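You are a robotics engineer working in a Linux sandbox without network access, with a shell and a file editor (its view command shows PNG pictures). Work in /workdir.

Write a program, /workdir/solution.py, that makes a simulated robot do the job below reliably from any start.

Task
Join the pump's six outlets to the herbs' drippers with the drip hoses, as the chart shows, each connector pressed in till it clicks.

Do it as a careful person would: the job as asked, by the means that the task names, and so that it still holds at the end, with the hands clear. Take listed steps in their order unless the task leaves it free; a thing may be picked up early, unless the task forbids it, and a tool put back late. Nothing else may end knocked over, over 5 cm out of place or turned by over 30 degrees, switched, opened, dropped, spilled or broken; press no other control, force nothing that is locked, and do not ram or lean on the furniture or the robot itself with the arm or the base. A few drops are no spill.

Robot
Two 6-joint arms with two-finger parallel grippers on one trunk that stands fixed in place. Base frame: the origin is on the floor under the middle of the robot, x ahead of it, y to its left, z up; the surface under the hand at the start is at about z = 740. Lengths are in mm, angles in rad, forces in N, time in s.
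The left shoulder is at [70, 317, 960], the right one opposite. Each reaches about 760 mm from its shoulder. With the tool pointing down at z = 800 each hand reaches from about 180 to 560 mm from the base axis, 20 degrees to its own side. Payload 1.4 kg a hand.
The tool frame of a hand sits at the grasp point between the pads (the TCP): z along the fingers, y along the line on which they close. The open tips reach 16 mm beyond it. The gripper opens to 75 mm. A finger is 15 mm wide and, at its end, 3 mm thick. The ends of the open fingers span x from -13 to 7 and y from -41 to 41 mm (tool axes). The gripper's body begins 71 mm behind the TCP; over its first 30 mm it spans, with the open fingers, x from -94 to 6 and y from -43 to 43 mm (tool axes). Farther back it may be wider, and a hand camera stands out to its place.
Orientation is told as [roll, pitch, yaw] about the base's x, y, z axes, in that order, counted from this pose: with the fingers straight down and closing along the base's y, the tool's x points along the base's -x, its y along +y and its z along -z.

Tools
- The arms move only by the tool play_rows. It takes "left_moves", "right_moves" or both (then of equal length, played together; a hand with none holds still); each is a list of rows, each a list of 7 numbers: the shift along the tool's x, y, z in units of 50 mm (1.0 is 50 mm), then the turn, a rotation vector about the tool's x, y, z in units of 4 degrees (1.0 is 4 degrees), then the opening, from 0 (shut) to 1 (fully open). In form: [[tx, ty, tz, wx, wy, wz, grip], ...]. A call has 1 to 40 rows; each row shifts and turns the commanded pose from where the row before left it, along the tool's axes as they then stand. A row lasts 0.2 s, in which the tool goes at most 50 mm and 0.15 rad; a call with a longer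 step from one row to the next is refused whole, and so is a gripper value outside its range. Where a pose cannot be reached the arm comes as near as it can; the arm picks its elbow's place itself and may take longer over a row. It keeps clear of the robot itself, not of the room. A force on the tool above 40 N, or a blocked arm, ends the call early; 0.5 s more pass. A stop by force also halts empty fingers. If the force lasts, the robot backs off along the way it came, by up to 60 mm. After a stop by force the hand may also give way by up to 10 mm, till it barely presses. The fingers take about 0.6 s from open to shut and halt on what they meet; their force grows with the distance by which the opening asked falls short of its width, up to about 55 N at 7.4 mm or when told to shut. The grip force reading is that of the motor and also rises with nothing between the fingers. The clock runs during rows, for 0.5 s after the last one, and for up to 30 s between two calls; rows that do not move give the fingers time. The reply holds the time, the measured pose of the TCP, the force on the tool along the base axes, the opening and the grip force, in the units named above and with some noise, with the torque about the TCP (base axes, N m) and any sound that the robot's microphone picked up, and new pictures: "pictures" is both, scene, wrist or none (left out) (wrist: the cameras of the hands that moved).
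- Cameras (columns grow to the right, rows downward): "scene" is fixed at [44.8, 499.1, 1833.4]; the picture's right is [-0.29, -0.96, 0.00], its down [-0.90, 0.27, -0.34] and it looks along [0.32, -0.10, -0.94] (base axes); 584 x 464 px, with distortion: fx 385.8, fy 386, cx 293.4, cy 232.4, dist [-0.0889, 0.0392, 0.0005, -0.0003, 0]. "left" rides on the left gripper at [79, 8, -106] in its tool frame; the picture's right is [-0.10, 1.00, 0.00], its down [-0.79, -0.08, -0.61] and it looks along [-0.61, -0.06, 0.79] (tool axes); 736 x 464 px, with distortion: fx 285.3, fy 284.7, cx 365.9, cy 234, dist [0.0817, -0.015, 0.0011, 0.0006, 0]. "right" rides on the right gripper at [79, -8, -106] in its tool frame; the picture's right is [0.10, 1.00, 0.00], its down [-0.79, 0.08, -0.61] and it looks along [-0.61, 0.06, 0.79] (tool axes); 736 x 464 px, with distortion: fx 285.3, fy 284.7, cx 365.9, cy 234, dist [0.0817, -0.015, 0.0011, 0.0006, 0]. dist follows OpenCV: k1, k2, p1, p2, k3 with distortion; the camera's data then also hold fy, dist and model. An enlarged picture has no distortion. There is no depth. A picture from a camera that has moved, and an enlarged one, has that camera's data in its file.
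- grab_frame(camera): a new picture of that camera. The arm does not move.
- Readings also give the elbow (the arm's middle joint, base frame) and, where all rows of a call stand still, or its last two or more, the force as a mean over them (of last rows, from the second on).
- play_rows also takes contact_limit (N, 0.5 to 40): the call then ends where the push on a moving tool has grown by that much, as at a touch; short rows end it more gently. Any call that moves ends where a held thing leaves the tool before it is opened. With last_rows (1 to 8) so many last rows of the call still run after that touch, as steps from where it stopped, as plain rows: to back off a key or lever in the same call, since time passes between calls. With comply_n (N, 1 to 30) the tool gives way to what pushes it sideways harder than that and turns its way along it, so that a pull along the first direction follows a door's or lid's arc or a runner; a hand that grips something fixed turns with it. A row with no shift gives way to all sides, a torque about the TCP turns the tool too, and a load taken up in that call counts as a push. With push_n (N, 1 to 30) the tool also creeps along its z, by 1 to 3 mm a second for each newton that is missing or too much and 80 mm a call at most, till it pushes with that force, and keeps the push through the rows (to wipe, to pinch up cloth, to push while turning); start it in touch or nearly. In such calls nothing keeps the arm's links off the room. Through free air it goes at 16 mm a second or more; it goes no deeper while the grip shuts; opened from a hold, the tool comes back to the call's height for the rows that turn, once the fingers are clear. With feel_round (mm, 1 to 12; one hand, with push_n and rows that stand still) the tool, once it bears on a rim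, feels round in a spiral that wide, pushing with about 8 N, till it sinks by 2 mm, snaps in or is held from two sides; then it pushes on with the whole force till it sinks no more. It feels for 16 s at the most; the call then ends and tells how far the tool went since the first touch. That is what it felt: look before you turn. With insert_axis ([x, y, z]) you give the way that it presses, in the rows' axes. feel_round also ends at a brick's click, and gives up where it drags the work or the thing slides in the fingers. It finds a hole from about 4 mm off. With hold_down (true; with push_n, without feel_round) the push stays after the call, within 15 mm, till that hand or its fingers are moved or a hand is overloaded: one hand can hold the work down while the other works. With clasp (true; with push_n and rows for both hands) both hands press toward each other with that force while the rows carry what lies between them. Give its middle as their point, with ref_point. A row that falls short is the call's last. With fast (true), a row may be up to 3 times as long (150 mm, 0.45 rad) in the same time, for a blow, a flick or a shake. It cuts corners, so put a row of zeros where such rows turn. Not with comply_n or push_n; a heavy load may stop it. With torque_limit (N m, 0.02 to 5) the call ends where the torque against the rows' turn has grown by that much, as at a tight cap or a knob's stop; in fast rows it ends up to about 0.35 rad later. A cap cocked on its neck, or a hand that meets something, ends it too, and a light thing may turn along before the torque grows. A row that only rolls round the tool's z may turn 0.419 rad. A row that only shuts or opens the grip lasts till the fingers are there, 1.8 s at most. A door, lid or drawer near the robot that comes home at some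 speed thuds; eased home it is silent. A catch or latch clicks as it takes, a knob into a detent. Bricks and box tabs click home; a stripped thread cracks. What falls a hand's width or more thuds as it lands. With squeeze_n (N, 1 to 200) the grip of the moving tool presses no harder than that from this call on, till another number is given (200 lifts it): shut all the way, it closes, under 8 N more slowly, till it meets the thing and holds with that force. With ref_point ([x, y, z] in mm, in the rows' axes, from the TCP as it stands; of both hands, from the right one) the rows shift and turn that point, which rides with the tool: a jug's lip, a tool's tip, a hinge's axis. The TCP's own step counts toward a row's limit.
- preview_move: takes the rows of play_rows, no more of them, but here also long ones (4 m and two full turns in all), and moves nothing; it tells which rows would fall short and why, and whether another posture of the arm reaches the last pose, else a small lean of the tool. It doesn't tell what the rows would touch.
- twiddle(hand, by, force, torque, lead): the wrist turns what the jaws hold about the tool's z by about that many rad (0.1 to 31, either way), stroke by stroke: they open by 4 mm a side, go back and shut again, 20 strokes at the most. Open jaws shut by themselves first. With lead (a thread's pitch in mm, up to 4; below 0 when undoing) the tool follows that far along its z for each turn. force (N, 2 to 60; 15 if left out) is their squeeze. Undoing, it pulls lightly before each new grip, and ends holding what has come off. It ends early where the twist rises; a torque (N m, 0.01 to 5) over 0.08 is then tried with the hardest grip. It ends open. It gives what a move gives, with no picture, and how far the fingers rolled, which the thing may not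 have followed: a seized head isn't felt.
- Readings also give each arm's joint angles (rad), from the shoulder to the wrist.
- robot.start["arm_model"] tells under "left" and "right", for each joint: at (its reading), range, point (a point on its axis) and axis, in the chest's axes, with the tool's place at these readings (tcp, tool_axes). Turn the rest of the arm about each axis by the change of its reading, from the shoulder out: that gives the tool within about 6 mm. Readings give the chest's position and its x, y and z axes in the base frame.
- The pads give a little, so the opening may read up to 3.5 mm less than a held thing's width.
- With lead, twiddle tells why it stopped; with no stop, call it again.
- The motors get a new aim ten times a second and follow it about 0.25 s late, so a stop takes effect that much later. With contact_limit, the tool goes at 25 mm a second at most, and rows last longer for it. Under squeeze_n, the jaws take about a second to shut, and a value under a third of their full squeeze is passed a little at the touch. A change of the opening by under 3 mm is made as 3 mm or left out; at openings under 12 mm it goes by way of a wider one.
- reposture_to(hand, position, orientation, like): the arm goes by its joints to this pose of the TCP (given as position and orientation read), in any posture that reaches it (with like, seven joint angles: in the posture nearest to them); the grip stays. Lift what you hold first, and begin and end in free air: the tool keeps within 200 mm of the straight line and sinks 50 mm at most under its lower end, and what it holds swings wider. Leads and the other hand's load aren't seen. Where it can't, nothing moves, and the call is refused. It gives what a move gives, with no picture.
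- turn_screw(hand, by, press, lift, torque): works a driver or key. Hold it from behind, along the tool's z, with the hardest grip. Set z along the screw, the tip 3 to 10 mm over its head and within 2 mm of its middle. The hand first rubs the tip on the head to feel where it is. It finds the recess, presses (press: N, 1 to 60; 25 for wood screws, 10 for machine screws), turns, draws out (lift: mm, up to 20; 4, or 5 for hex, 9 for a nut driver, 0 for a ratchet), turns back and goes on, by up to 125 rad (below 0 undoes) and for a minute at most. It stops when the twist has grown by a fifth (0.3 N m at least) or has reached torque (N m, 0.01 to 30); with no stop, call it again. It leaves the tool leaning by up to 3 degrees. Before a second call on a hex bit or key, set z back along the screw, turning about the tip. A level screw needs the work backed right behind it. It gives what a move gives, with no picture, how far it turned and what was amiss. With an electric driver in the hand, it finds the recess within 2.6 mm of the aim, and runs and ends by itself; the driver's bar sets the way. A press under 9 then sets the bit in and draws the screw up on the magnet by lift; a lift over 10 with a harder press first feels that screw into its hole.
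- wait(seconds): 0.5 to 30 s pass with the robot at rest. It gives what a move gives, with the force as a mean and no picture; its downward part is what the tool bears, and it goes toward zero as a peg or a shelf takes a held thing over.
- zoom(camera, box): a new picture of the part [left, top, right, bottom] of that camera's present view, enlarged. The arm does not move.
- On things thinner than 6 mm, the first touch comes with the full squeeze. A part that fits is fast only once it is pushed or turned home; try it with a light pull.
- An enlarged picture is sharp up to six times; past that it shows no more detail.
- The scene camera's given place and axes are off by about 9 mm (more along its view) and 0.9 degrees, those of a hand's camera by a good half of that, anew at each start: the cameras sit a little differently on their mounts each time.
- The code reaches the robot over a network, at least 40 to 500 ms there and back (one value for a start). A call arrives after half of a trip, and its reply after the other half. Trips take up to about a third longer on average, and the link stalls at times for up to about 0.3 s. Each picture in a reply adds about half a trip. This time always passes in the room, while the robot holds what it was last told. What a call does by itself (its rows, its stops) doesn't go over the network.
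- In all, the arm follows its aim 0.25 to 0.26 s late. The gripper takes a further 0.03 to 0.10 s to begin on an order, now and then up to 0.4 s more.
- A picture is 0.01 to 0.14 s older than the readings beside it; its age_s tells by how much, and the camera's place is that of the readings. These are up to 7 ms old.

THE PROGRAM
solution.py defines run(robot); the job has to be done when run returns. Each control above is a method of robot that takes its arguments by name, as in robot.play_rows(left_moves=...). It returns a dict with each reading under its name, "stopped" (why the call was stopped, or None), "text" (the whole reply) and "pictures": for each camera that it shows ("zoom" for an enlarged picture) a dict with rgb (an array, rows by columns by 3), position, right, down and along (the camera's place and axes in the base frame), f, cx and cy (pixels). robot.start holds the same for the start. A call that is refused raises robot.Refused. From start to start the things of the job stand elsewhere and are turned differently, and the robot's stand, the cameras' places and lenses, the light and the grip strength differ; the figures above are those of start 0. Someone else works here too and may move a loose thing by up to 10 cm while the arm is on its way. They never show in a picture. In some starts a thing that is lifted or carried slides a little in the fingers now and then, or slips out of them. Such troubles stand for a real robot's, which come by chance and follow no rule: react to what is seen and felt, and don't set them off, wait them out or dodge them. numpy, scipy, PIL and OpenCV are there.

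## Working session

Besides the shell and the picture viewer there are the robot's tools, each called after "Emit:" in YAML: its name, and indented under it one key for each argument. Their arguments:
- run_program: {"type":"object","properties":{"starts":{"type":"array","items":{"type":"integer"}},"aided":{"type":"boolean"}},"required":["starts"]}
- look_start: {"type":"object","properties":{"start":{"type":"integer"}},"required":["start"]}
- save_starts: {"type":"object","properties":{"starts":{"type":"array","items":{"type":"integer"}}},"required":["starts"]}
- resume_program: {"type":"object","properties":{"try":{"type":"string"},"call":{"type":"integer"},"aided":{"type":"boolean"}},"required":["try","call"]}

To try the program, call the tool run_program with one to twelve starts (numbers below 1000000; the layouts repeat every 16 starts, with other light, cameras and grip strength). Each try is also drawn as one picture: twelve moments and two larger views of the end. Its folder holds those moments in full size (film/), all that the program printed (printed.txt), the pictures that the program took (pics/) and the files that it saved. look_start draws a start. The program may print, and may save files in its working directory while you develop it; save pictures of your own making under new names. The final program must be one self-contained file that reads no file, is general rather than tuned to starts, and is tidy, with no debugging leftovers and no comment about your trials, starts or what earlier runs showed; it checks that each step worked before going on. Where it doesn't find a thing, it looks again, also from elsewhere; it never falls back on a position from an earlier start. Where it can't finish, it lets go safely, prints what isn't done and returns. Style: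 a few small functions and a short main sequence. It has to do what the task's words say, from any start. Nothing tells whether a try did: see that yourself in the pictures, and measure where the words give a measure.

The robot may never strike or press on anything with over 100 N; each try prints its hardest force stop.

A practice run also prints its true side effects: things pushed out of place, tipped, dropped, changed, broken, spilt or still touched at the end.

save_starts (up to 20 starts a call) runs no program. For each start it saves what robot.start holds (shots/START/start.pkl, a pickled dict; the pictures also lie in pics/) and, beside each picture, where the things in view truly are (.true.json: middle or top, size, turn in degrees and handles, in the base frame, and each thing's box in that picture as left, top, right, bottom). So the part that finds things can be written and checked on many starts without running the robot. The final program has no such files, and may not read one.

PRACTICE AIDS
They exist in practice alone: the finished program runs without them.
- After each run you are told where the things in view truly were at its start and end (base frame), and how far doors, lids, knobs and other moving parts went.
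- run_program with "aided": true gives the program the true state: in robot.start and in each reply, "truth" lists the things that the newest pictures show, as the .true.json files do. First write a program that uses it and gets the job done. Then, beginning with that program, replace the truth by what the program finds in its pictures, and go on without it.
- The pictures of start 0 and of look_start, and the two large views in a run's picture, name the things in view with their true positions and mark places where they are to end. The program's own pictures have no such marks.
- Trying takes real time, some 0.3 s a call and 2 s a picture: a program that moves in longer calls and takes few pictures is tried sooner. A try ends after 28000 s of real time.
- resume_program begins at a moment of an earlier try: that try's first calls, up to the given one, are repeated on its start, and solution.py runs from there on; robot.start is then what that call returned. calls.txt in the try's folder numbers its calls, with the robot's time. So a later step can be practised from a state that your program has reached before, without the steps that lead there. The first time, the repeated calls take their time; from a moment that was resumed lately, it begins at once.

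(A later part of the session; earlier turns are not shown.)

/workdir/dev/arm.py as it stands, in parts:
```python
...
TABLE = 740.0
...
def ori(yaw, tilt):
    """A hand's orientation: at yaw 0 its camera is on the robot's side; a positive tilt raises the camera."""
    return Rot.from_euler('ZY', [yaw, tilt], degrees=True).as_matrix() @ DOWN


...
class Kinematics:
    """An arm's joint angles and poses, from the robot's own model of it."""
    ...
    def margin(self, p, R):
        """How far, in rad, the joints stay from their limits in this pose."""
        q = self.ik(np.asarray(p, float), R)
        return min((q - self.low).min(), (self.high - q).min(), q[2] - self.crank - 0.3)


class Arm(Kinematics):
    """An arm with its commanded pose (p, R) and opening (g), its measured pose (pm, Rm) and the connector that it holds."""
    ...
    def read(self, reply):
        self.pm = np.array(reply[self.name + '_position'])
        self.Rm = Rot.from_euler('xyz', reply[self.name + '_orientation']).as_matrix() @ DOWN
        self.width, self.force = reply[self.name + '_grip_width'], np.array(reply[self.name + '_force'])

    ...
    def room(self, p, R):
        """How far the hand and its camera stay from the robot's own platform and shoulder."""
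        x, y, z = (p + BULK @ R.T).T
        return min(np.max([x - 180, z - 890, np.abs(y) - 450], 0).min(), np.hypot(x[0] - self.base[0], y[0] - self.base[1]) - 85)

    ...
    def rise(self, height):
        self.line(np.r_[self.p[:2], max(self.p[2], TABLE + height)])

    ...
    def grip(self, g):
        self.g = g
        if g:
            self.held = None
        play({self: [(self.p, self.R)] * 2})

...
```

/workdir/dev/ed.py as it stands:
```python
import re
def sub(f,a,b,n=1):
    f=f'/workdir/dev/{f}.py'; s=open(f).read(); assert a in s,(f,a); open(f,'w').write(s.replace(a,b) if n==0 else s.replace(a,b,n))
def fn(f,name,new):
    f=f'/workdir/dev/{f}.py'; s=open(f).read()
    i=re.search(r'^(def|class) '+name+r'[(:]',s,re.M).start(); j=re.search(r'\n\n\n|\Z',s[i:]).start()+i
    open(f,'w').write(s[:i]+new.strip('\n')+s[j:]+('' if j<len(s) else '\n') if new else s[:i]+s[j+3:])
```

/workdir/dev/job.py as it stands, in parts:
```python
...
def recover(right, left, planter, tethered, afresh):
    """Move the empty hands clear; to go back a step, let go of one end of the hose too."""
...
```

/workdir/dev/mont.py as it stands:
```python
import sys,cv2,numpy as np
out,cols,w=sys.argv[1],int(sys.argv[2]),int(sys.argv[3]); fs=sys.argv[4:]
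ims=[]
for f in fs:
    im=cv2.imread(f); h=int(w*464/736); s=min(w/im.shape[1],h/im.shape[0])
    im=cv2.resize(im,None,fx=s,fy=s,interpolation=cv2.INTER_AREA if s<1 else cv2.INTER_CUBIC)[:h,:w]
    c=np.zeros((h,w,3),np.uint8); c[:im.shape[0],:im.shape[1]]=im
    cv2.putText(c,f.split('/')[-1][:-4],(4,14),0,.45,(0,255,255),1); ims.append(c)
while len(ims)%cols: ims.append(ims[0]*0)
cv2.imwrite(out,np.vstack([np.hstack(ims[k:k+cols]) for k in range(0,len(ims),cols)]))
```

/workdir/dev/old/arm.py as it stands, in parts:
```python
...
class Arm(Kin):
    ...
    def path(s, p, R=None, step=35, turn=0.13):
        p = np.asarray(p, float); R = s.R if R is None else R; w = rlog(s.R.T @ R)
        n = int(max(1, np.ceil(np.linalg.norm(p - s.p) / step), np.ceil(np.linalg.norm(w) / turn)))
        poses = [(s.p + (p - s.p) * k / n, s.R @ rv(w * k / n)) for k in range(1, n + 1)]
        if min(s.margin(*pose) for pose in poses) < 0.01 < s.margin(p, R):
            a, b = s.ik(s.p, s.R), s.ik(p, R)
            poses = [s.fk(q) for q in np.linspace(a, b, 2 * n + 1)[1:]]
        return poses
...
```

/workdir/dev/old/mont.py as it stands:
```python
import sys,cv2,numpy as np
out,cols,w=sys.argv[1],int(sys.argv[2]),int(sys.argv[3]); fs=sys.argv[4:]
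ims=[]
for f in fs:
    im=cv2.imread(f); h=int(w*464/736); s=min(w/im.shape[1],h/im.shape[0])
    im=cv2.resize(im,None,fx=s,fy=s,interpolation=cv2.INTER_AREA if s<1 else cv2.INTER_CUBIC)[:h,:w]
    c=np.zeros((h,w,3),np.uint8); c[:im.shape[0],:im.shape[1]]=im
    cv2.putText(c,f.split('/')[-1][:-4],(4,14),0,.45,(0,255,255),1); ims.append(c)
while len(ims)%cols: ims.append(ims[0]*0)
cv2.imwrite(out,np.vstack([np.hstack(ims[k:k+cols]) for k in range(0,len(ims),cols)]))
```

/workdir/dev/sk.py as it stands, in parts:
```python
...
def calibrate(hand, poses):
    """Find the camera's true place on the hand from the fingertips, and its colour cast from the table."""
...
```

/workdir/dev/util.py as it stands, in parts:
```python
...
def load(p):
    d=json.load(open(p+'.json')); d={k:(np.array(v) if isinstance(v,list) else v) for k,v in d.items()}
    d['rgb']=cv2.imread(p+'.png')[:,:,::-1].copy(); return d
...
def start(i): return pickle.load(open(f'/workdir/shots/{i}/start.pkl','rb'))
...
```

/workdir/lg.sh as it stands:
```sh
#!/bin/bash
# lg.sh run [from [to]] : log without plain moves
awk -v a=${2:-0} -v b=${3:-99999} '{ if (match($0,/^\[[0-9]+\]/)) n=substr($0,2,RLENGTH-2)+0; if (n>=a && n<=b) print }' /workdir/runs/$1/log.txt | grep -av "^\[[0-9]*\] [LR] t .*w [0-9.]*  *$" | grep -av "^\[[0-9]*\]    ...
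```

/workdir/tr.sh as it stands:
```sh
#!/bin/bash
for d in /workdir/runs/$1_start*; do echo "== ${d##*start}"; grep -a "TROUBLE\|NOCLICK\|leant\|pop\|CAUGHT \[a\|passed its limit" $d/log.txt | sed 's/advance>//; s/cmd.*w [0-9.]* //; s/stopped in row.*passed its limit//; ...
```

Emit:
run_program:
  starts: [227,226,233,230,229,224]
  aided: true

```text
start 227: the program ran to its end; ended at 13 s after 14 calls; force stops 0; side effects: none; picture: runs/050_start227/film.png
truly, at the start (base frame, mm): drip hose middle [426.0, -112.0, 742.0]; hose connector middle [342.0, -157.0, 747.0], turned 104.0 degrees; hose connector middle [331.0, -118.0, 747.0], turned -72.0 degrees; drip hose middle [427.0, 619.0, 744.0]; hose connector middle [386.0, 705.0, 747.0], turned 11.0 degrees; hose connector middle [424.0, 715.0, 747.0], turned 15.0 degrees; drip hose middle [482.0, 613.0, 742.0]; hose connector middle [460.0, 706.0, 747.0], turned -2.0 degrees; hose connector middle [500.0, 706.0, 747.0], turned -177.0 degrees; drip hose middle [556.0, 624.0, 742.0]; hose connector middle [534.0, 716.0, 747.0], turned -1.0 degrees; hose connector middle [574.0, 717.0, 747.0], turned -176.0 degrees; drip hose middle [547.0, 64.0, 745.0]; hose connector middle [475.0, 3.0, 747.0], turned -60.0 degrees; hose connector middle [454.0, 37.0, 747.0], turned 123.0 degrees; drip hose middle [590.0, -178.0, 742.0]
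truly, at the end (base frame, mm): drip hose middle [426.0, -112.0, 742.0]; hose connector middle [342.0, -157.0, 747.0], turned 104.0 degrees; hose connector middle [331.0, -118.0, 747.0], turned -72.0 degrees; drip hose middle [427.0, 619.0, 744.0]; hose connector middle [386.0, 705.0, 747.0], turned 11.0 degrees; hose connector middle [424.0, 715.0, 747.0], turned 15.0 degrees; drip hose middle [482.0, 613.0, 742.0]; hose connector middle [460.0, 706.0, 747.0], turned -2.0 degrees; hose connector middle [500.0, 706.0, 747.0], turned -177.0 degrees; drip hose middle [556.0, 624.0, 742.0]; hose connector middle [534.0, 716.0, 747.0], turned -1.0 degrees; hose connector middle [574.0, 717.0, 747.0], turned -176.0 degrees; drip hose middle [547.0, 64.0, 745.0]; hose connector middle [475.0, 3.0, 747.0], turned -60.0 degrees; hose connector middle [454.0, 37.0, 747.0], turned 123.0 degrees; drip hose middle [590.0, -178.0, 742.0]
<run_path>.Trouble: the fingertips are not to be seen

start 226: the program ran to its end; ended at 203 s after 150 calls; force stops 0; side effects: dp hose6 a is still touched; dp chart is still touched; picture: runs/050_start226/film.png
truly, at the start (base frame, mm): drip hose middle [377.0, -65.0, 742.0]; hose connector middle [282.0, -78.0, 747.0], turned 83.0 degrees; hose connector middle [285.0, -38.0, 747.0], turned -92.0 degrees; drip hose middle [299.0, 645.0, 742.0]; hose connector middle [316.0, 739.0, 747.0], turned -25.0 degrees; hose connector middle [353.0, 724.0, 747.0], turned 160.0 degrees; drip hose middle [430.0, 663.0, 742.0]; hose connector middle [410.0, 757.0, 747.0], turned -2.0 degrees; hose connector middle [450.0, 757.0, 747.0], turned -177.0 degrees; drip hose middle [505.0, 684.0, 742.0]; hose connector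 middle [482.0, 777.0, 747.0], turned 0.0 degrees; hose connector middle [523.0, 778.0, 747.0], turned -176.0 degrees; drip hose middle [470.0, 63.0, 744.0]; hose connector middle [377.0, 46.0, 747.0], turned -70.0 degrees; hose connector middle [376.0, 86.0, 747.0], turned 94.0 degrees; drip hose middle [454.0, -164.0, 742.0]
truly, at the end (base frame, mm): drip hose middle [589.0, -104.0, 744.0]; hose connector middle [494.0, -125.0, 749.0], turned 20.0 degrees; hose connector middle [499.0, -70.0, 747.0], turned -95.0 degrees; drip hose middle [299.0, 645.0, 742.0]; hose connector middle [316.0, 739.0, 747.0], turned -25.0 degrees; hose connector middle [353.0, 724.0, 747.0], turned 160.0 degrees; drip hose middle [430.0, 663.0, 742.0]; hose connector middle [410.0, 757.0, 747.0], turned -2.0 degrees; hose connector middle [450.0, 757.0, 747.0], turned -177.0 degrees; drip hose middle [505.0, 684.0, 742.0]; hose connector middle [482.0, 777.0, 747.0], turned 0.0 degrees; hose connector middle [523.0, 778.0, 747.0], turned -176.0 degrees; drip hose middle [494.0, 61.0, 744.0]; hose connector middle [392.0, 47.0, 747.0], turned -90.0 degrees; hose connector middle [412.0, 98.0, 747.0], turned -94.0 degrees; drip hose middle [550.0, 51.0, 800.0]
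<run_path>.Trouble: the second end does not lie free

start 233: the program ran to its end; ended at 276 s after 165 calls; force stops 0; side effects: dp hose5 a is still touched; dp hose5 b is still touched; dp hose5 is still touched; picture: runs/050_start233/film.png
truly, at the start (base frame, mm): drip hose middle [402.0, -16.0, 742.0]; hose connector middle [308.0, -35.0, 747.0], turned 87.0 degrees; hose connector middle [308.0, 5.0, 747.0], turned -88.0 degrees; drip hose middle [289.0, 716.0, 742.0]; hose connector middle [265.0, 809.0, 747.0], turned 0.0 degrees; hose connector middle [305.0, 811.0, 747.0], turned -175.0 degrees; drip hose middle [352.0, 725.0, 742.0]; hose connector middle [340.0, 820.0, 747.0], turned -8.0 degrees; hose connector middle [380.0, 816.0, 747.0], turned 177.0 degrees; drip hose middle [448.0, 715.0, 742.0]; hose connector middle [430.0, 808.0, 747.0], turned -3.0 degrees; hose connector middle [471.0, 808.0, 747.0], turned -179.0 degrees; drip hose middle [456.0, 39.0, 742.0]; hose connector middle [363.0, 61.0, 747.0], turned 63.0 degrees; hose connector middle [380.0, 97.0, 747.0], turned -113.0 degrees; drip hose middle [319.0, -90.0, 742.0]
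truly, at the end (base frame, mm): drip hose middle [563.0, -90.0, 743.0]; hose connector middle [475.0, -119.0, 748.0], turned -1.0 degrees; hose connector middle [465.0, -68.0, 747.0], turned 89.0 degrees; drip hose middle [289.0, 716.0, 742.0]; hose connector middle [265.0, 809.0, 747.0], turned 0.0 degrees; hose connector middle [305.0, 811.0, 747.0], turned -175.0 degrees; drip hose middle [352.0, 725.0, 742.0]; hose connector middle [380.0, 816.0, 747.0], turned 177.0 degrees; drip hose middle [448.0, 715.0, 742.0]; hose connector middle [430.0, 808.0, 747.0], turned -3.0 degrees; hose connector middle [471.0, 808.0, 747.0], turned -179.0 degrees; drip hose middle [383.0, 79.0, 932.0]; hose connector middle [333.0, 135.0, 969.0], turned -48.0 degrees; hose connector middle [331.0, 19.0, 841.0], turned -44.0 degrees; drip hose middle [561.0, -82.0, 748.0]; hose connector middle [478.0, -140.0, 750.0], turned 43.0 degrees
<run_path>.Trouble: the left hand fell short

start 230: the program ran to its end; ended at 258 s after 184 calls; force stops 0; side effects: dp hose5 b is still touched; dp hose5 is still touched; picture: runs/050_start230/film.png
truly, at the start (base frame, mm): drip hose middle [323.0, -15.0, 742.0]; hose connector middle [240.0, -62.0, 747.0], turned 106.0 degrees; hose connector middle [228.0, -24.0, 747.0], turned -70.0 degrees; drip hose middle [303.0, 720.0, 742.0]; hose connector middle [277.0, 812.0, 747.0], turned 1.0 degrees; hose connector middle [318.0, 814.0, 747.0], turned -174.0 degrees; drip hose middle [381.0, 723.0, 743.0]; hose connector middle [357.0, 816.0, 747.0], turned -1.0 degrees; hose connector middle [398.0, 817.0, 747.0], turned -168.0 degrees; drip hose middle [435.0, 726.0, 743.0]; hose connector middle [441.0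, 821.0, 747.0], turned 163.0 degrees; hose connector middle [480.0, 810.0, 747.0], turned 168.0 degrees; drip hose middle [460.0, 132.0, 742.0]; hose connector middle [379.0, 82.0, 747.0], turned 107.0 degrees; hose connector middle [365.0, 120.0, 747.0], turned -68.0 degrees; drip hose middle [412.0, -69.0, 742.0]
truly, at the end (base frame, mm): drip hose middle [323.0, -14.0, 743.0]; hose connector middle [240.0, -62.0, 747.0], turned 98.0 degrees; hose connector middle [228.0, -24.0, 747.0], turned -32.0 degrees; drip hose middle [303.0, 720.0, 742.0]; hose connector middle [277.0, 812.0, 747.0], turned 1.0 degrees; hose connector middle [318.0, 814.0, 747.0], turned -174.0 degrees; drip hose middle [381.0, 723.0, 743.0]; hose connector middle [357.0, 816.0, 747.0], turned -1.0 degrees; hose connector middle [398.0, 817.0, 747.0], turned -168.0 degrees; drip hose middle [435.0, 726.0, 743.0]; hose connector middle [441.0, 821.0, 747.0], turned 163.0 degrees; hose connector middle [480.0, 810.0, 747.0], turned 168.0 degrees; drip hose middle [377.0, 484.0, 924.0]; hose connector middle [329.0, 560.0, 834.0], turned -22.0 degrees; hose connector middle [367.0, 371.0, 944.0], turned 43.0 degrees; drip hose middle [610.0, -49.0, 746.0]
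<run_path>.Trouble: a connector does not come out of its socket

start 229: the program ran to its end; ended at 308 s after 212 calls; force stops 0; side effects: dp hose5 b is still touched; dp hose5 is still touched; picture: runs/050_start229/film.png
truly, at the start (base frame, mm): drip hose middle [370.0, -88.0, 743.0]; hose connector middle [276.0, -105.0, 747.0], turned 9.0 degrees; hose connector middle [277.0, -65.0, 747.0], turned -91.0 degrees; drip hose middle [312.0, 659.0, 742.0]; hose connector middle [311.0, 755.0, 747.0], turned -14.0 degrees; hose connector middle [350.0, 747.0, 747.0], turned 171.0 degrees; drip hose middle [406.0, 676.0, 742.0]; hose connector middle [394.0, 771.0, 747.0], turned -7.0 degrees; hose connector middle [434.0, 768.0, 747.0], turned 178.0 degrees; drip hose middle [514.0, 663.0, 742.0]; hose connector middle [486.0, 754.0, 747.0], turned 3.0 degrees; hose connector middle [526.0, 758.0, 747.0], turned -173.0 degrees; drip hose middle [501.0, 30.0, 742.0]; hose connector middle [415.0, -12.0, 747.0], turned 102.0 degrees; hose connector middle [405.0, 27.0, 747.0], turned -73.0 degrees; drip hose middle [481.0, -115.0, 743.0]
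truly, at the end (base frame, mm): drip hose middle [574.0, -118.0, 745.0]; drip hose middle [312.0, 659.0, 742.0]; drip hose middle [406.0, 676.0, 742.0]; hose connector middle [434.0, 768.0, 747.0], turned 178.0 degrees; drip hose middle [514.0, 663.0, 742.0]; hose connector middle [486.0, 754.0, 747.0], turned 3.0 degrees; hose connector middle [526.0, 758.0, 747.0], turned -173.0 degrees; drip hose middle [446.0, 419.0, 910.0]; hose connector middle [391.0, 494.0, 833.0], turned -28.0 degrees; hose connector middle [439.0, 295.0, 922.0], turned 34.0 degrees; drip hose middle [595.0, -19.0, 745.0]; hose connector middle [511.0, -56.0, 749.0], turned 34.0 degrees; hose connector middle [497.0, -11.0, 747.0], turned -76.0 degrees; watering chart middle [588.0, 327.0, 873.0], turned -92.0 degrees; herb watering set middle [369.0, 329.0, 781.0], turned -89.0 degrees
<run_path>.Trouble: a connector does not come out of its socket

start 224: the program ran to its end; ended at 300 s after 202 calls; force stops 0; side effects: dp hose5 b is still touched; dp hose5 is still touched; picture: runs/050_start224/film.png
truly, at the start (base frame, mm): drip hose middle [376.0, -34.0, 743.0]; hose connector middle [292.0, -78.0, 747.0], turned 93.0 degrees; hose connector middle [281.0, -40.0, 747.0], turned -72.0 degrees; drip hose middle [314.0, 666.0, 742.0]; hose connector middle [318.0, 762.0, 747.0], turned -16.0 degrees; hose connector middle [357.0, 752.0, 747.0], turned 168.0 degrees; drip hose middle [398.0, 677.0, 742.0]; hose connector middle [402.0, 773.0, 747.0], turned -17.0 degrees; hose connector middle [441.0, 763.0, 747.0], turned 168.0 degrees; drip hose middle [505.0, 661.0, 742.0]; hose connector middle [486.0, 754.0, 747.0], turned -3.0 degrees;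 hose connector middle [526.0, 754.0, 747.0], turned -178.0 degrees; drip hose middle [444.0, -9.0, 743.0]; hose connector middle [356.0, 28.0, 747.0], turned 48.0 degrees; hose connector middle [379.0, 61.0, 747.0], turned -81.0 degrees; drip hose middle [515.0, -126.0, 742.0]
truly, at the end (base frame, mm): drip hose middle [474.0, -24.0, 747.0]; hose connector middle [511.0, -104.0, 751.0], turned 174.0 degrees; hose connector middle [494.0, -112.0, 747.0], turned 180.0 degrees; drip hose middle [314.0, 666.0, 742.0]; hose connector middle [318.0, 762.0, 747.0], turned -16.0 degrees; hose connector middle [357.0, 752.0, 747.0], turned 168.0 degrees; drip hose middle [398.0, 677.0, 742.0]; hose connector middle [402.0, 773.0, 747.0], turned -17.0 degrees; hose connector middle [441.0, 763.0, 747.0], turned 168.0 degrees; drip hose middle [505.0, 661.0, 742.0]; hose connector middle [486.0, 754.0, 747.0], turned -3.0 degrees; hose connector middle [526.0, 754.0, 747.0], turned -178.0 degrees; drip hose middle [437.0, 407.0, 914.0]; hose connector middle [396.0, 493.0, 833.0], turned -12.0 degrees; hose connector middle [421.0, 292.0, 946.0], turned 52.0 degrees; drip hose middle [556.0, -126.0, 743.0]
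<run_path>.Trouble: a connector does not come out of its socket
```

```bash
cd /workdir
for s in 230 229 224; do grep -a "\] pull" runs/050_start$s/log.txt | sed 's/  */ /g' | cut -c1-70 | awk 'NR%2==0'; done; grep -a "out of reach" runs/050_start233/log.txt | sed 's/  */ /g' | cut -c1-300; grep -ah "out of reach" runs/04[59]_start*/log.txt | grep -ao "[a-z]* hand out of reach.*" | sed 's/, approached as far as the arm can//; s/row [0-9]*//g; s/short by.*//' | sort | uniq -c | sort -rn | cut -c1-150; python3 dev/mont.py tmp/m.jpg 4 400 $(ls runs/050_start227/pics/*zoom*.png | head -7) $(ls runs/050_start226/film/*.png | tail -1)
```

```text
[176] pull 8 [ -0.2 -1.8 -12.7] [335.3 554.2 845.8] 
[178] pull 16 [ 0.3 -1.7 -13. ] [334. 554.3 853. ] 
[180] pull 24 [ 0.1 -1.7 -13.2] [332.9 553.3 860.2] 
[182] pull 32 [ -1.2 -2.8 -15.2] [331.2 552.1 867.7] 
[204] pull 8 [ -0.6 -0.2 -11.2] [391.1 503. 851.5] 
[206] pull 16 [ 2.9 1.1 -12.2] [390.4 502.6 858. ] 
[208] pull 24 [ 1.2 0.5 -12.1] [390.1 501.1 865.5] 
[210] pull 32 [ 0.6 -1.8 -13.6] [388.4 500. 872.8] 
[194] pull 8 [ -0.5 -0.4 -11.6] [397.5 489.9 843.3] 
[196] pull 16 [ 1. 0.3 -12.3] [397.2 490.1 848.9] 
[198] pull 24 [ 3.5 0.9 -12.8] [396.9 488.5 857.3] 
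[200] pull 32 [ -0.6 -1.2 -13.2] [396.4 486.8 864.2] 
[165] L t 275.4 5 cmd [333.3 161.3 979.9] err [ 0. -27. 0.] [ 0.1 -0.1 0.3] F [ 2.5 -1.5 0.3] w 12.9 ['right hand out of reach, approached as far as the arm can: row 3 (row 3: the arm would meet the other arm; short by 16.0 mm and 0.0 rad)']
[165] R t 275.4 5 cmd [311.8 17.5 930. ] err [ -1.4 0.4 -66.8] [-0.1 -0.1 0.1] F [-0.1 0. -0.4] w 3.4 ['right hand out of reach, approached as far as the arm can: row 3 (row 3: the arm would meet the other arm; short by 16.0 mm and 0.0 rad)']
     12 right hand out of reach:  (: the arm would meet the other arm; 
      9 right hand out of reach:  (: joint 3 at its end (1 is at the shoulder); 
      2 right hand out of reach:  (: the arm would meet the robot's body; 
      1 left hand out of reach:  (: the arm would meet the other arm; 
      1 left hand out of reach:  (: the arm can't take that pose from this posture; 
      1 left hand out of reach:  (: joint 4 at its end (1 is at the shoulder); 
```

View /workdir/tmp/m.jpg

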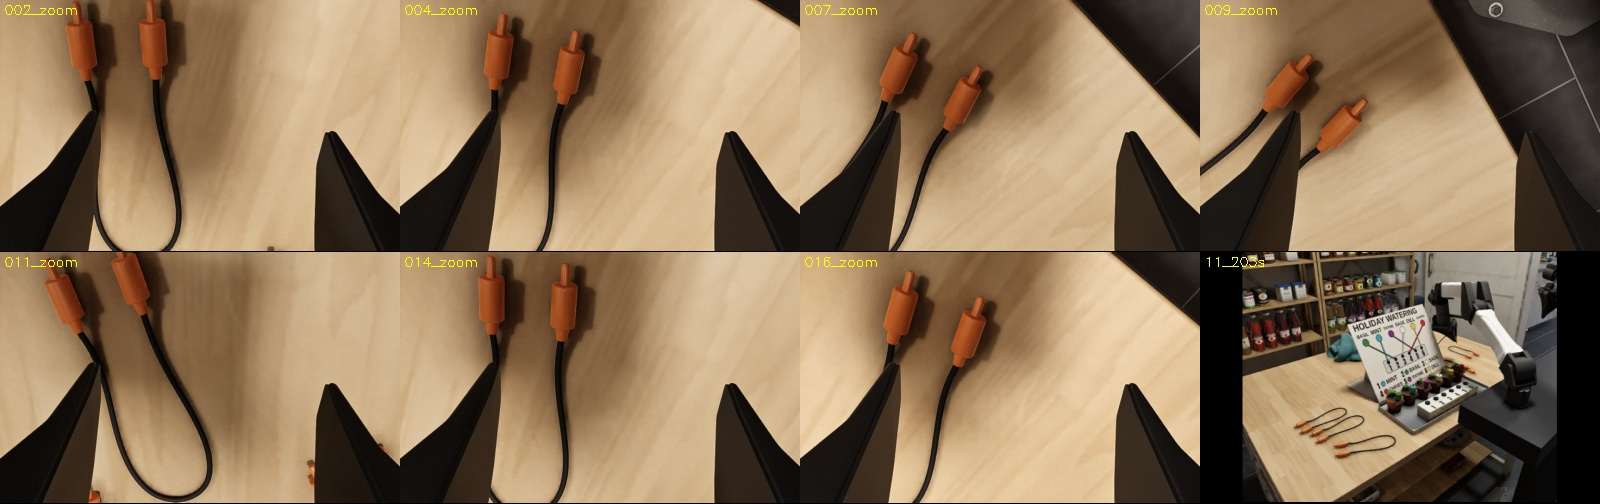

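```bash
cd /workdir; python3 dev/mont.py tmp/m.jpg 2 736 runs/050_start227/pics/009_zoom.png $(ls runs/050_start229/pics/*zoom*.png | head -1); for f in runs/0[45][059]_start*/log.txt; do grep -a fingertips $f | awk -v f=${f:5:12} 'BEGIN{FS="fingertips"} {n=substr($1,2)+0; if (n!=p+2 && p) printf "%s ", l; l=$2; p=n} END{print l}' | tr -d '[]' | awk '{printf "%s(%.1f %.2f) ", "", $1-$4, $7; if (NF>9) printf "(%.1f %.2f)", $10-$13, $16; printf "  "}'; done
```

```text
(0.0 0.97)   (0.3 1.00)   (0.2 0.89)   (-0.7 0.97)   (0.4 1.03)   (-0.2 0.98)   (0.4 0.96)   (-1.1 0.96)   (0.2 0.98)   (0.1 0.94)   (0.3 0.88)   (0.1 1.03)   (-0.2 1.01)   (-0.3 0.97)   (5.1 1.03) (5.2 1.04)  (-0.3 0.93)   (0.0 1.01)   (0.5 0.96)   (-0.3 0.94)   (-0.9 0.90)   (-0.7 0.91)   (-0.4 1.01)   (0.2 0.97)   (-0.3 0.95)   (-0.1 1.01)   (-0.3 0.98)   (5.2 1.03) (0.0 0.00)  (-0.2 0.93)   (0.0 1.01)   (-0.2 0.93)   
```

View /workdir/tmp/m.jpg

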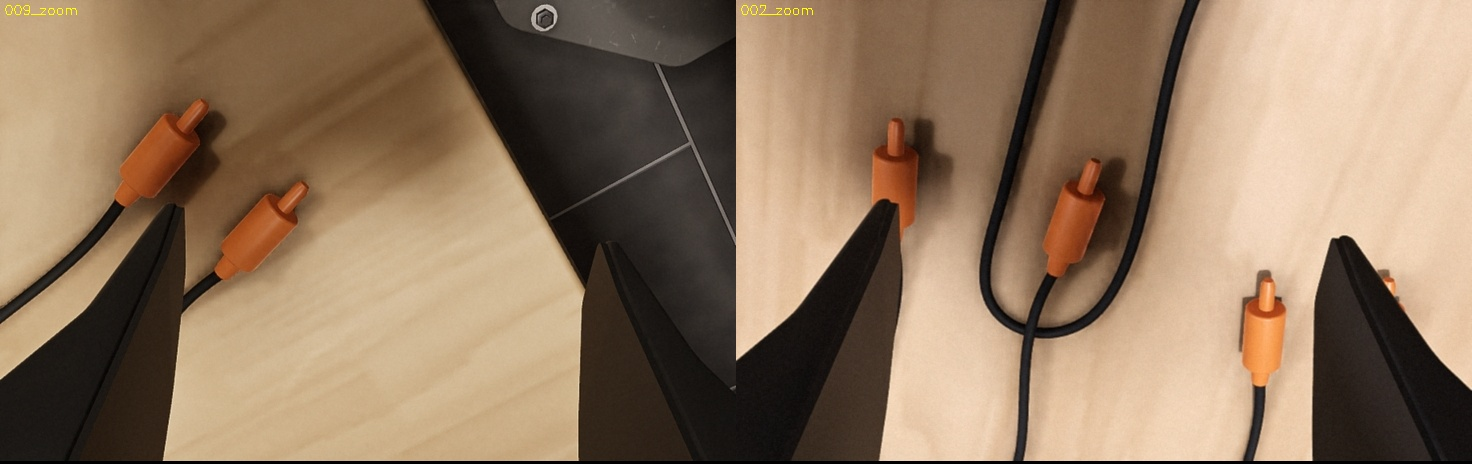

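```bash
cd /workdir; grep -a "TROUBLE.*slipped" runs/0[34]*/log.txt | cut -c6-130; cat > tmp/p54.py <<'E'
import sys; sys.path.insert(0,'dev')
from ed import sub, fn
sub('job',"""    steps = 0, 1, 2, 3, -1, 0.5, 1.5
    calibrate(right, [(np.array([300 - 12 * k, -80 - 25 * k, 930]), ori(10 + 15 * k, 0)) for k in steps])
    calibrate(left, [(np.array([300 - 12 * k, 560 + 15 * k, 930]), ori(35 + 15 * k, 0)) for k in steps])
""","""    calibrate(right, [(np.array([300 + 25 * (k % 3), -80 - 25 * k, 930]), ori(10, 0)) for k in range(7)])
    calibrate(left, [(np.array([300 - 25 * (k % 3), 560 + 18 * k, 930]), ori(35, 0)) for k in range(7)])
""")
sub('sk',"for stroke in range(4, 33, 4):","for stroke in range(4, 25, 4):")
sub('job',"""    if right.held and left.held and (afresh or right.part == 'waist'):
        left.rise(right.p[2] - TABLE + 130)
        right.grip(26)
        afresh = False
""","""    if right.held and left.held and (afresh or right.part == 'waist'):
        left.rise(right.p[2] - TABLE + 130)
        right.grip(26)
        afresh = False
    elif left.held and not right.held and left.p[2] > right.p[2]:
        with suppress(Trouble):
            left.rise(260)
""")
sub('job',"""                recover(right, left, planter, dripper in planter.plugged, afresh=failures % 3 == 0)""",
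"""                tethered = dripper in planter.plugged
                recover(right, left, planter, tethered, afresh=failures % (6 if tethered else 3) == 0)""")
E
python3 tmp/p54.py; python3 - <<'E'
__name__='x'
import sys; sys.argv=sys.argv[:1]
exec(open('/workdir/dev/arm.py').read())
import pickle
st=pickle.load(open('/workdir/shots/3/start.pkl','rb'))
for n,poses in (('right',[(np.array([300 + 25 * (k % 3), -80 - 25 * k, 930]), ori(10, 0)) for k in range(7)]),('left',[(np.array([300 - 25 * (k % 3), 560 + 18 * k, 930]), ori(35, 0)) for k in range(7)])):
    K=Kinematics(st['arm_model'][n],np.array(st['chest position']))
    print(n,[(round(K.margin(*p),2),int(Arm.room(K,*p))) for p in poses])
E
W=130 ./lg.sh 050_start226 108 150 | grep -av "fit \[" | head -14; grep -a "L t" runs/050_start226/log.txt | tail -5 | sed 's/  */ /g' | cut -c1-150; grep -a CAUGHT runs/050_start226/log.txt | cut -c1-50; python3 -c "
import pickle;d=pickle.load(open('runs/050_start226/state.pkl','rb'))['planter'];print(d['corner'],d['origin']+d['flat']@d['corner'],d['bench'])"
```

```text
046_start3/log.txt:[9] TROUBLE a connector slipped from the right hand
049_start226/log.txt:[1404] TROUBLE a connector slipped from the left hand advance>plug_second_end>route>play
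049_start226/log.txt:[1452] TROUBLE a connector slipped from the left hand advance>take_second_end>hoist>route>play
right [(np.float64(0.35), 111), (np.float64(0.34), 131), (np.float64(0.33), 156), (np.float64(0.4), 111), (np.float64(0.39), 121), (np.float64(0.37), 133), (np.float64(0.41), 77)]
left [(np.float64(0.29), 139), (np.float64(0.3), 114), (np.float64(0.3), 111), (np.float64(0.19), 139), (np.float64(0.19), 143), (np.float64(0.19), 158), (np.float64(-0.02), 167)]
[119] clasp pin (([-2.12, 0.14, 14.91]), ([ 0.89, -0. , -0.45]))
[121] option (([414.93, -84.57, 748.95]), ([-0.99, -0.14, -0.03]), -32) 0.3
[132] clasp rear (([ 4.44, 0.42, 23.45]), ([0.31, 0. , 0.95]))
[139] landing (([ 345. , -160.73, 740. ]), 55) False
[146] seen (([322.13, 17.64, 729.04]), ([-0.87, 0.49, -0.02])) 0.0 [(217, 0)]
[148] seen (([318.63, 16.45, 728.49]), ([-0.98, 0.21, 0.01])) 0.00011216742 [(41, 0), (187, 0), (218, 0)]
[150] seen (([391.27, 87.54, 725.85]), ([-1. , 0.03, 0.02])) 0.00031610817 [(36, 1), (65, 0), (188, 0), (239, 0)]
[150] seen (([417.54, 19.43, 729.49]), ([-0.94, -0.34, -0.01])) 0.001967244 [(82, 1), (61, 0), (116, 0), (166, 0)]
[150] Traceback (most recent call last):
<run_path>.Trouble: the second end does not lie free
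[142] L t 193.4 23 cmd [ 370.8 -123.9 860. ] err [ 0.4 1.1 -1.8] [ 0.2 -0.4 -0.1] F [ 2.5 -1.3 0.6] w 12.7 
[143] L t 195.2 6 cmd [413.8 -62.4 845. ] err [ 1.5 0.3 -0.2] [ 0.2 -0.1 0.1] F [ 1.3 -1.4 0.7] w 12.7 
[145] L t 196.4 2 cmd [428.2 -41.9 855. ] err [0.6 0.6 0.4] [0. 0. 0.1] F [ 2.4 -1.2 0.6] w 12.7 
[147] L t 197.7 2 cmd [442.5 -21.5 865. ] err [ 0.9 -0.4 0.3] [-0.1 -0.1 0.1] F [-5.5 1. 0.2] w 12.7 
[149] L t 203.0 20 cmd [526.6 16.4 865. ] err [-1.7 0.2 -0.1] [-0.5 0.8 -0. ] F [ 4. -2.2 2.5] w 12.7 
[41] CAUGHT [(array([371.6 ,  81.84, 746.15]), arr
[ 183.77354451 -238.06124532    0.        ] [480.17236585  87.65308115 740.        ] [330.         -70.72593481 740.        ]
```

```bash
cd /workdir; wc -l dev/*.py; cat mk.sh fin.sh
```

```text
   267 dev/arm.py
    80 dev/arm_old.py
    25 dev/ba0.py
   203 dev/con.py
    15 dev/cp.py
    63 dev/dbg.py
    29 dev/e1.py
    28 dev/e10.py
    25 dev/e11.py
    30 dev/e12.py
    14 dev/e13.py
    15 dev/e14.py
    26 dev/e15.py
    15 dev/e16.py
    33 dev/e17.py
    13 dev/e18.py
    12 dev/e19.py
    19 dev/e2.py
    21 dev/e3.py
    20 dev/e4.py
    27 dev/e5.py
    16 dev/e6.py
    16 dev/e7.py
    14 dev/e8.py
    26 dev/e9.py
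     7 dev/ed.py
   542 dev/job.py
    30 dev/kin.py
    20 dev/lint.py
    10 dev/mont.py
     9 dev/off.py
    16 dev/res.py
    11 dev/seat.py
   305 dev/sk.py
     8 dev/t1.py
    10 dev/t10.py
    10 dev/t11.py
    19 dev/t12.py
    27 dev/t13.py
    19 dev/t14.py
    27 dev/t15.py
     8 dev/t16.py
    19 dev/t17.py
    13 dev/t18.py
     9 dev/t19.py
    12 dev/t2.py
    13 dev/t20.py
    11 dev/t21.py
     7 dev/t22.py
    20 dev/t23.py
    16 dev/t24.py
    18 dev/t25.py
     8 dev/t26.py
    17 dev/t27.py
    28 dev/t28.py
     7 dev/t29.py
     9 dev/t3.py
     8 dev/t30.py
    16 dev/t31.py
    12 dev/t32.py
    10 dev/t33.py
    13 dev/t34.py
     7 dev/t35.py
    11 dev/t36.py
    14 dev/t4.py
    11 dev/t40.py
    14 dev/t41.py
    21 dev/t42.py
    14 dev/t43.py
    10 dev/t44.py
    20 dev/t5.py
    28 dev/t50.py
     7 dev/t6.py
    12 dev/t7.py
     5 dev/t8.py
    12 dev/t9.py
    10 dev/t_ik.py
    13 dev/t_tip.py
   145 dev/tray.py
    32 dev/util.py
    58 dev/vis.py
  2840 total
#!/bin/bash
cd /workdir; cat dev/arm.py dev/vis.py dev/con.py dev/tray.py dev/sk.py "$@" dev/dbg.py > solution.py; python3 -m pyflakes solution.py 2>/dev/null; python3 -c "compile(open('solution.py').read(),'s','exec')"
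#!/bin/bash
cd /workdir; cat dev/arm.py dev/vis.py dev/con.py dev/tray.py dev/sk.py dev/job.py | grep -v '#D$' > solution.py; python3 -c "compile(open('solution.py').read(),'s','exec')"
```

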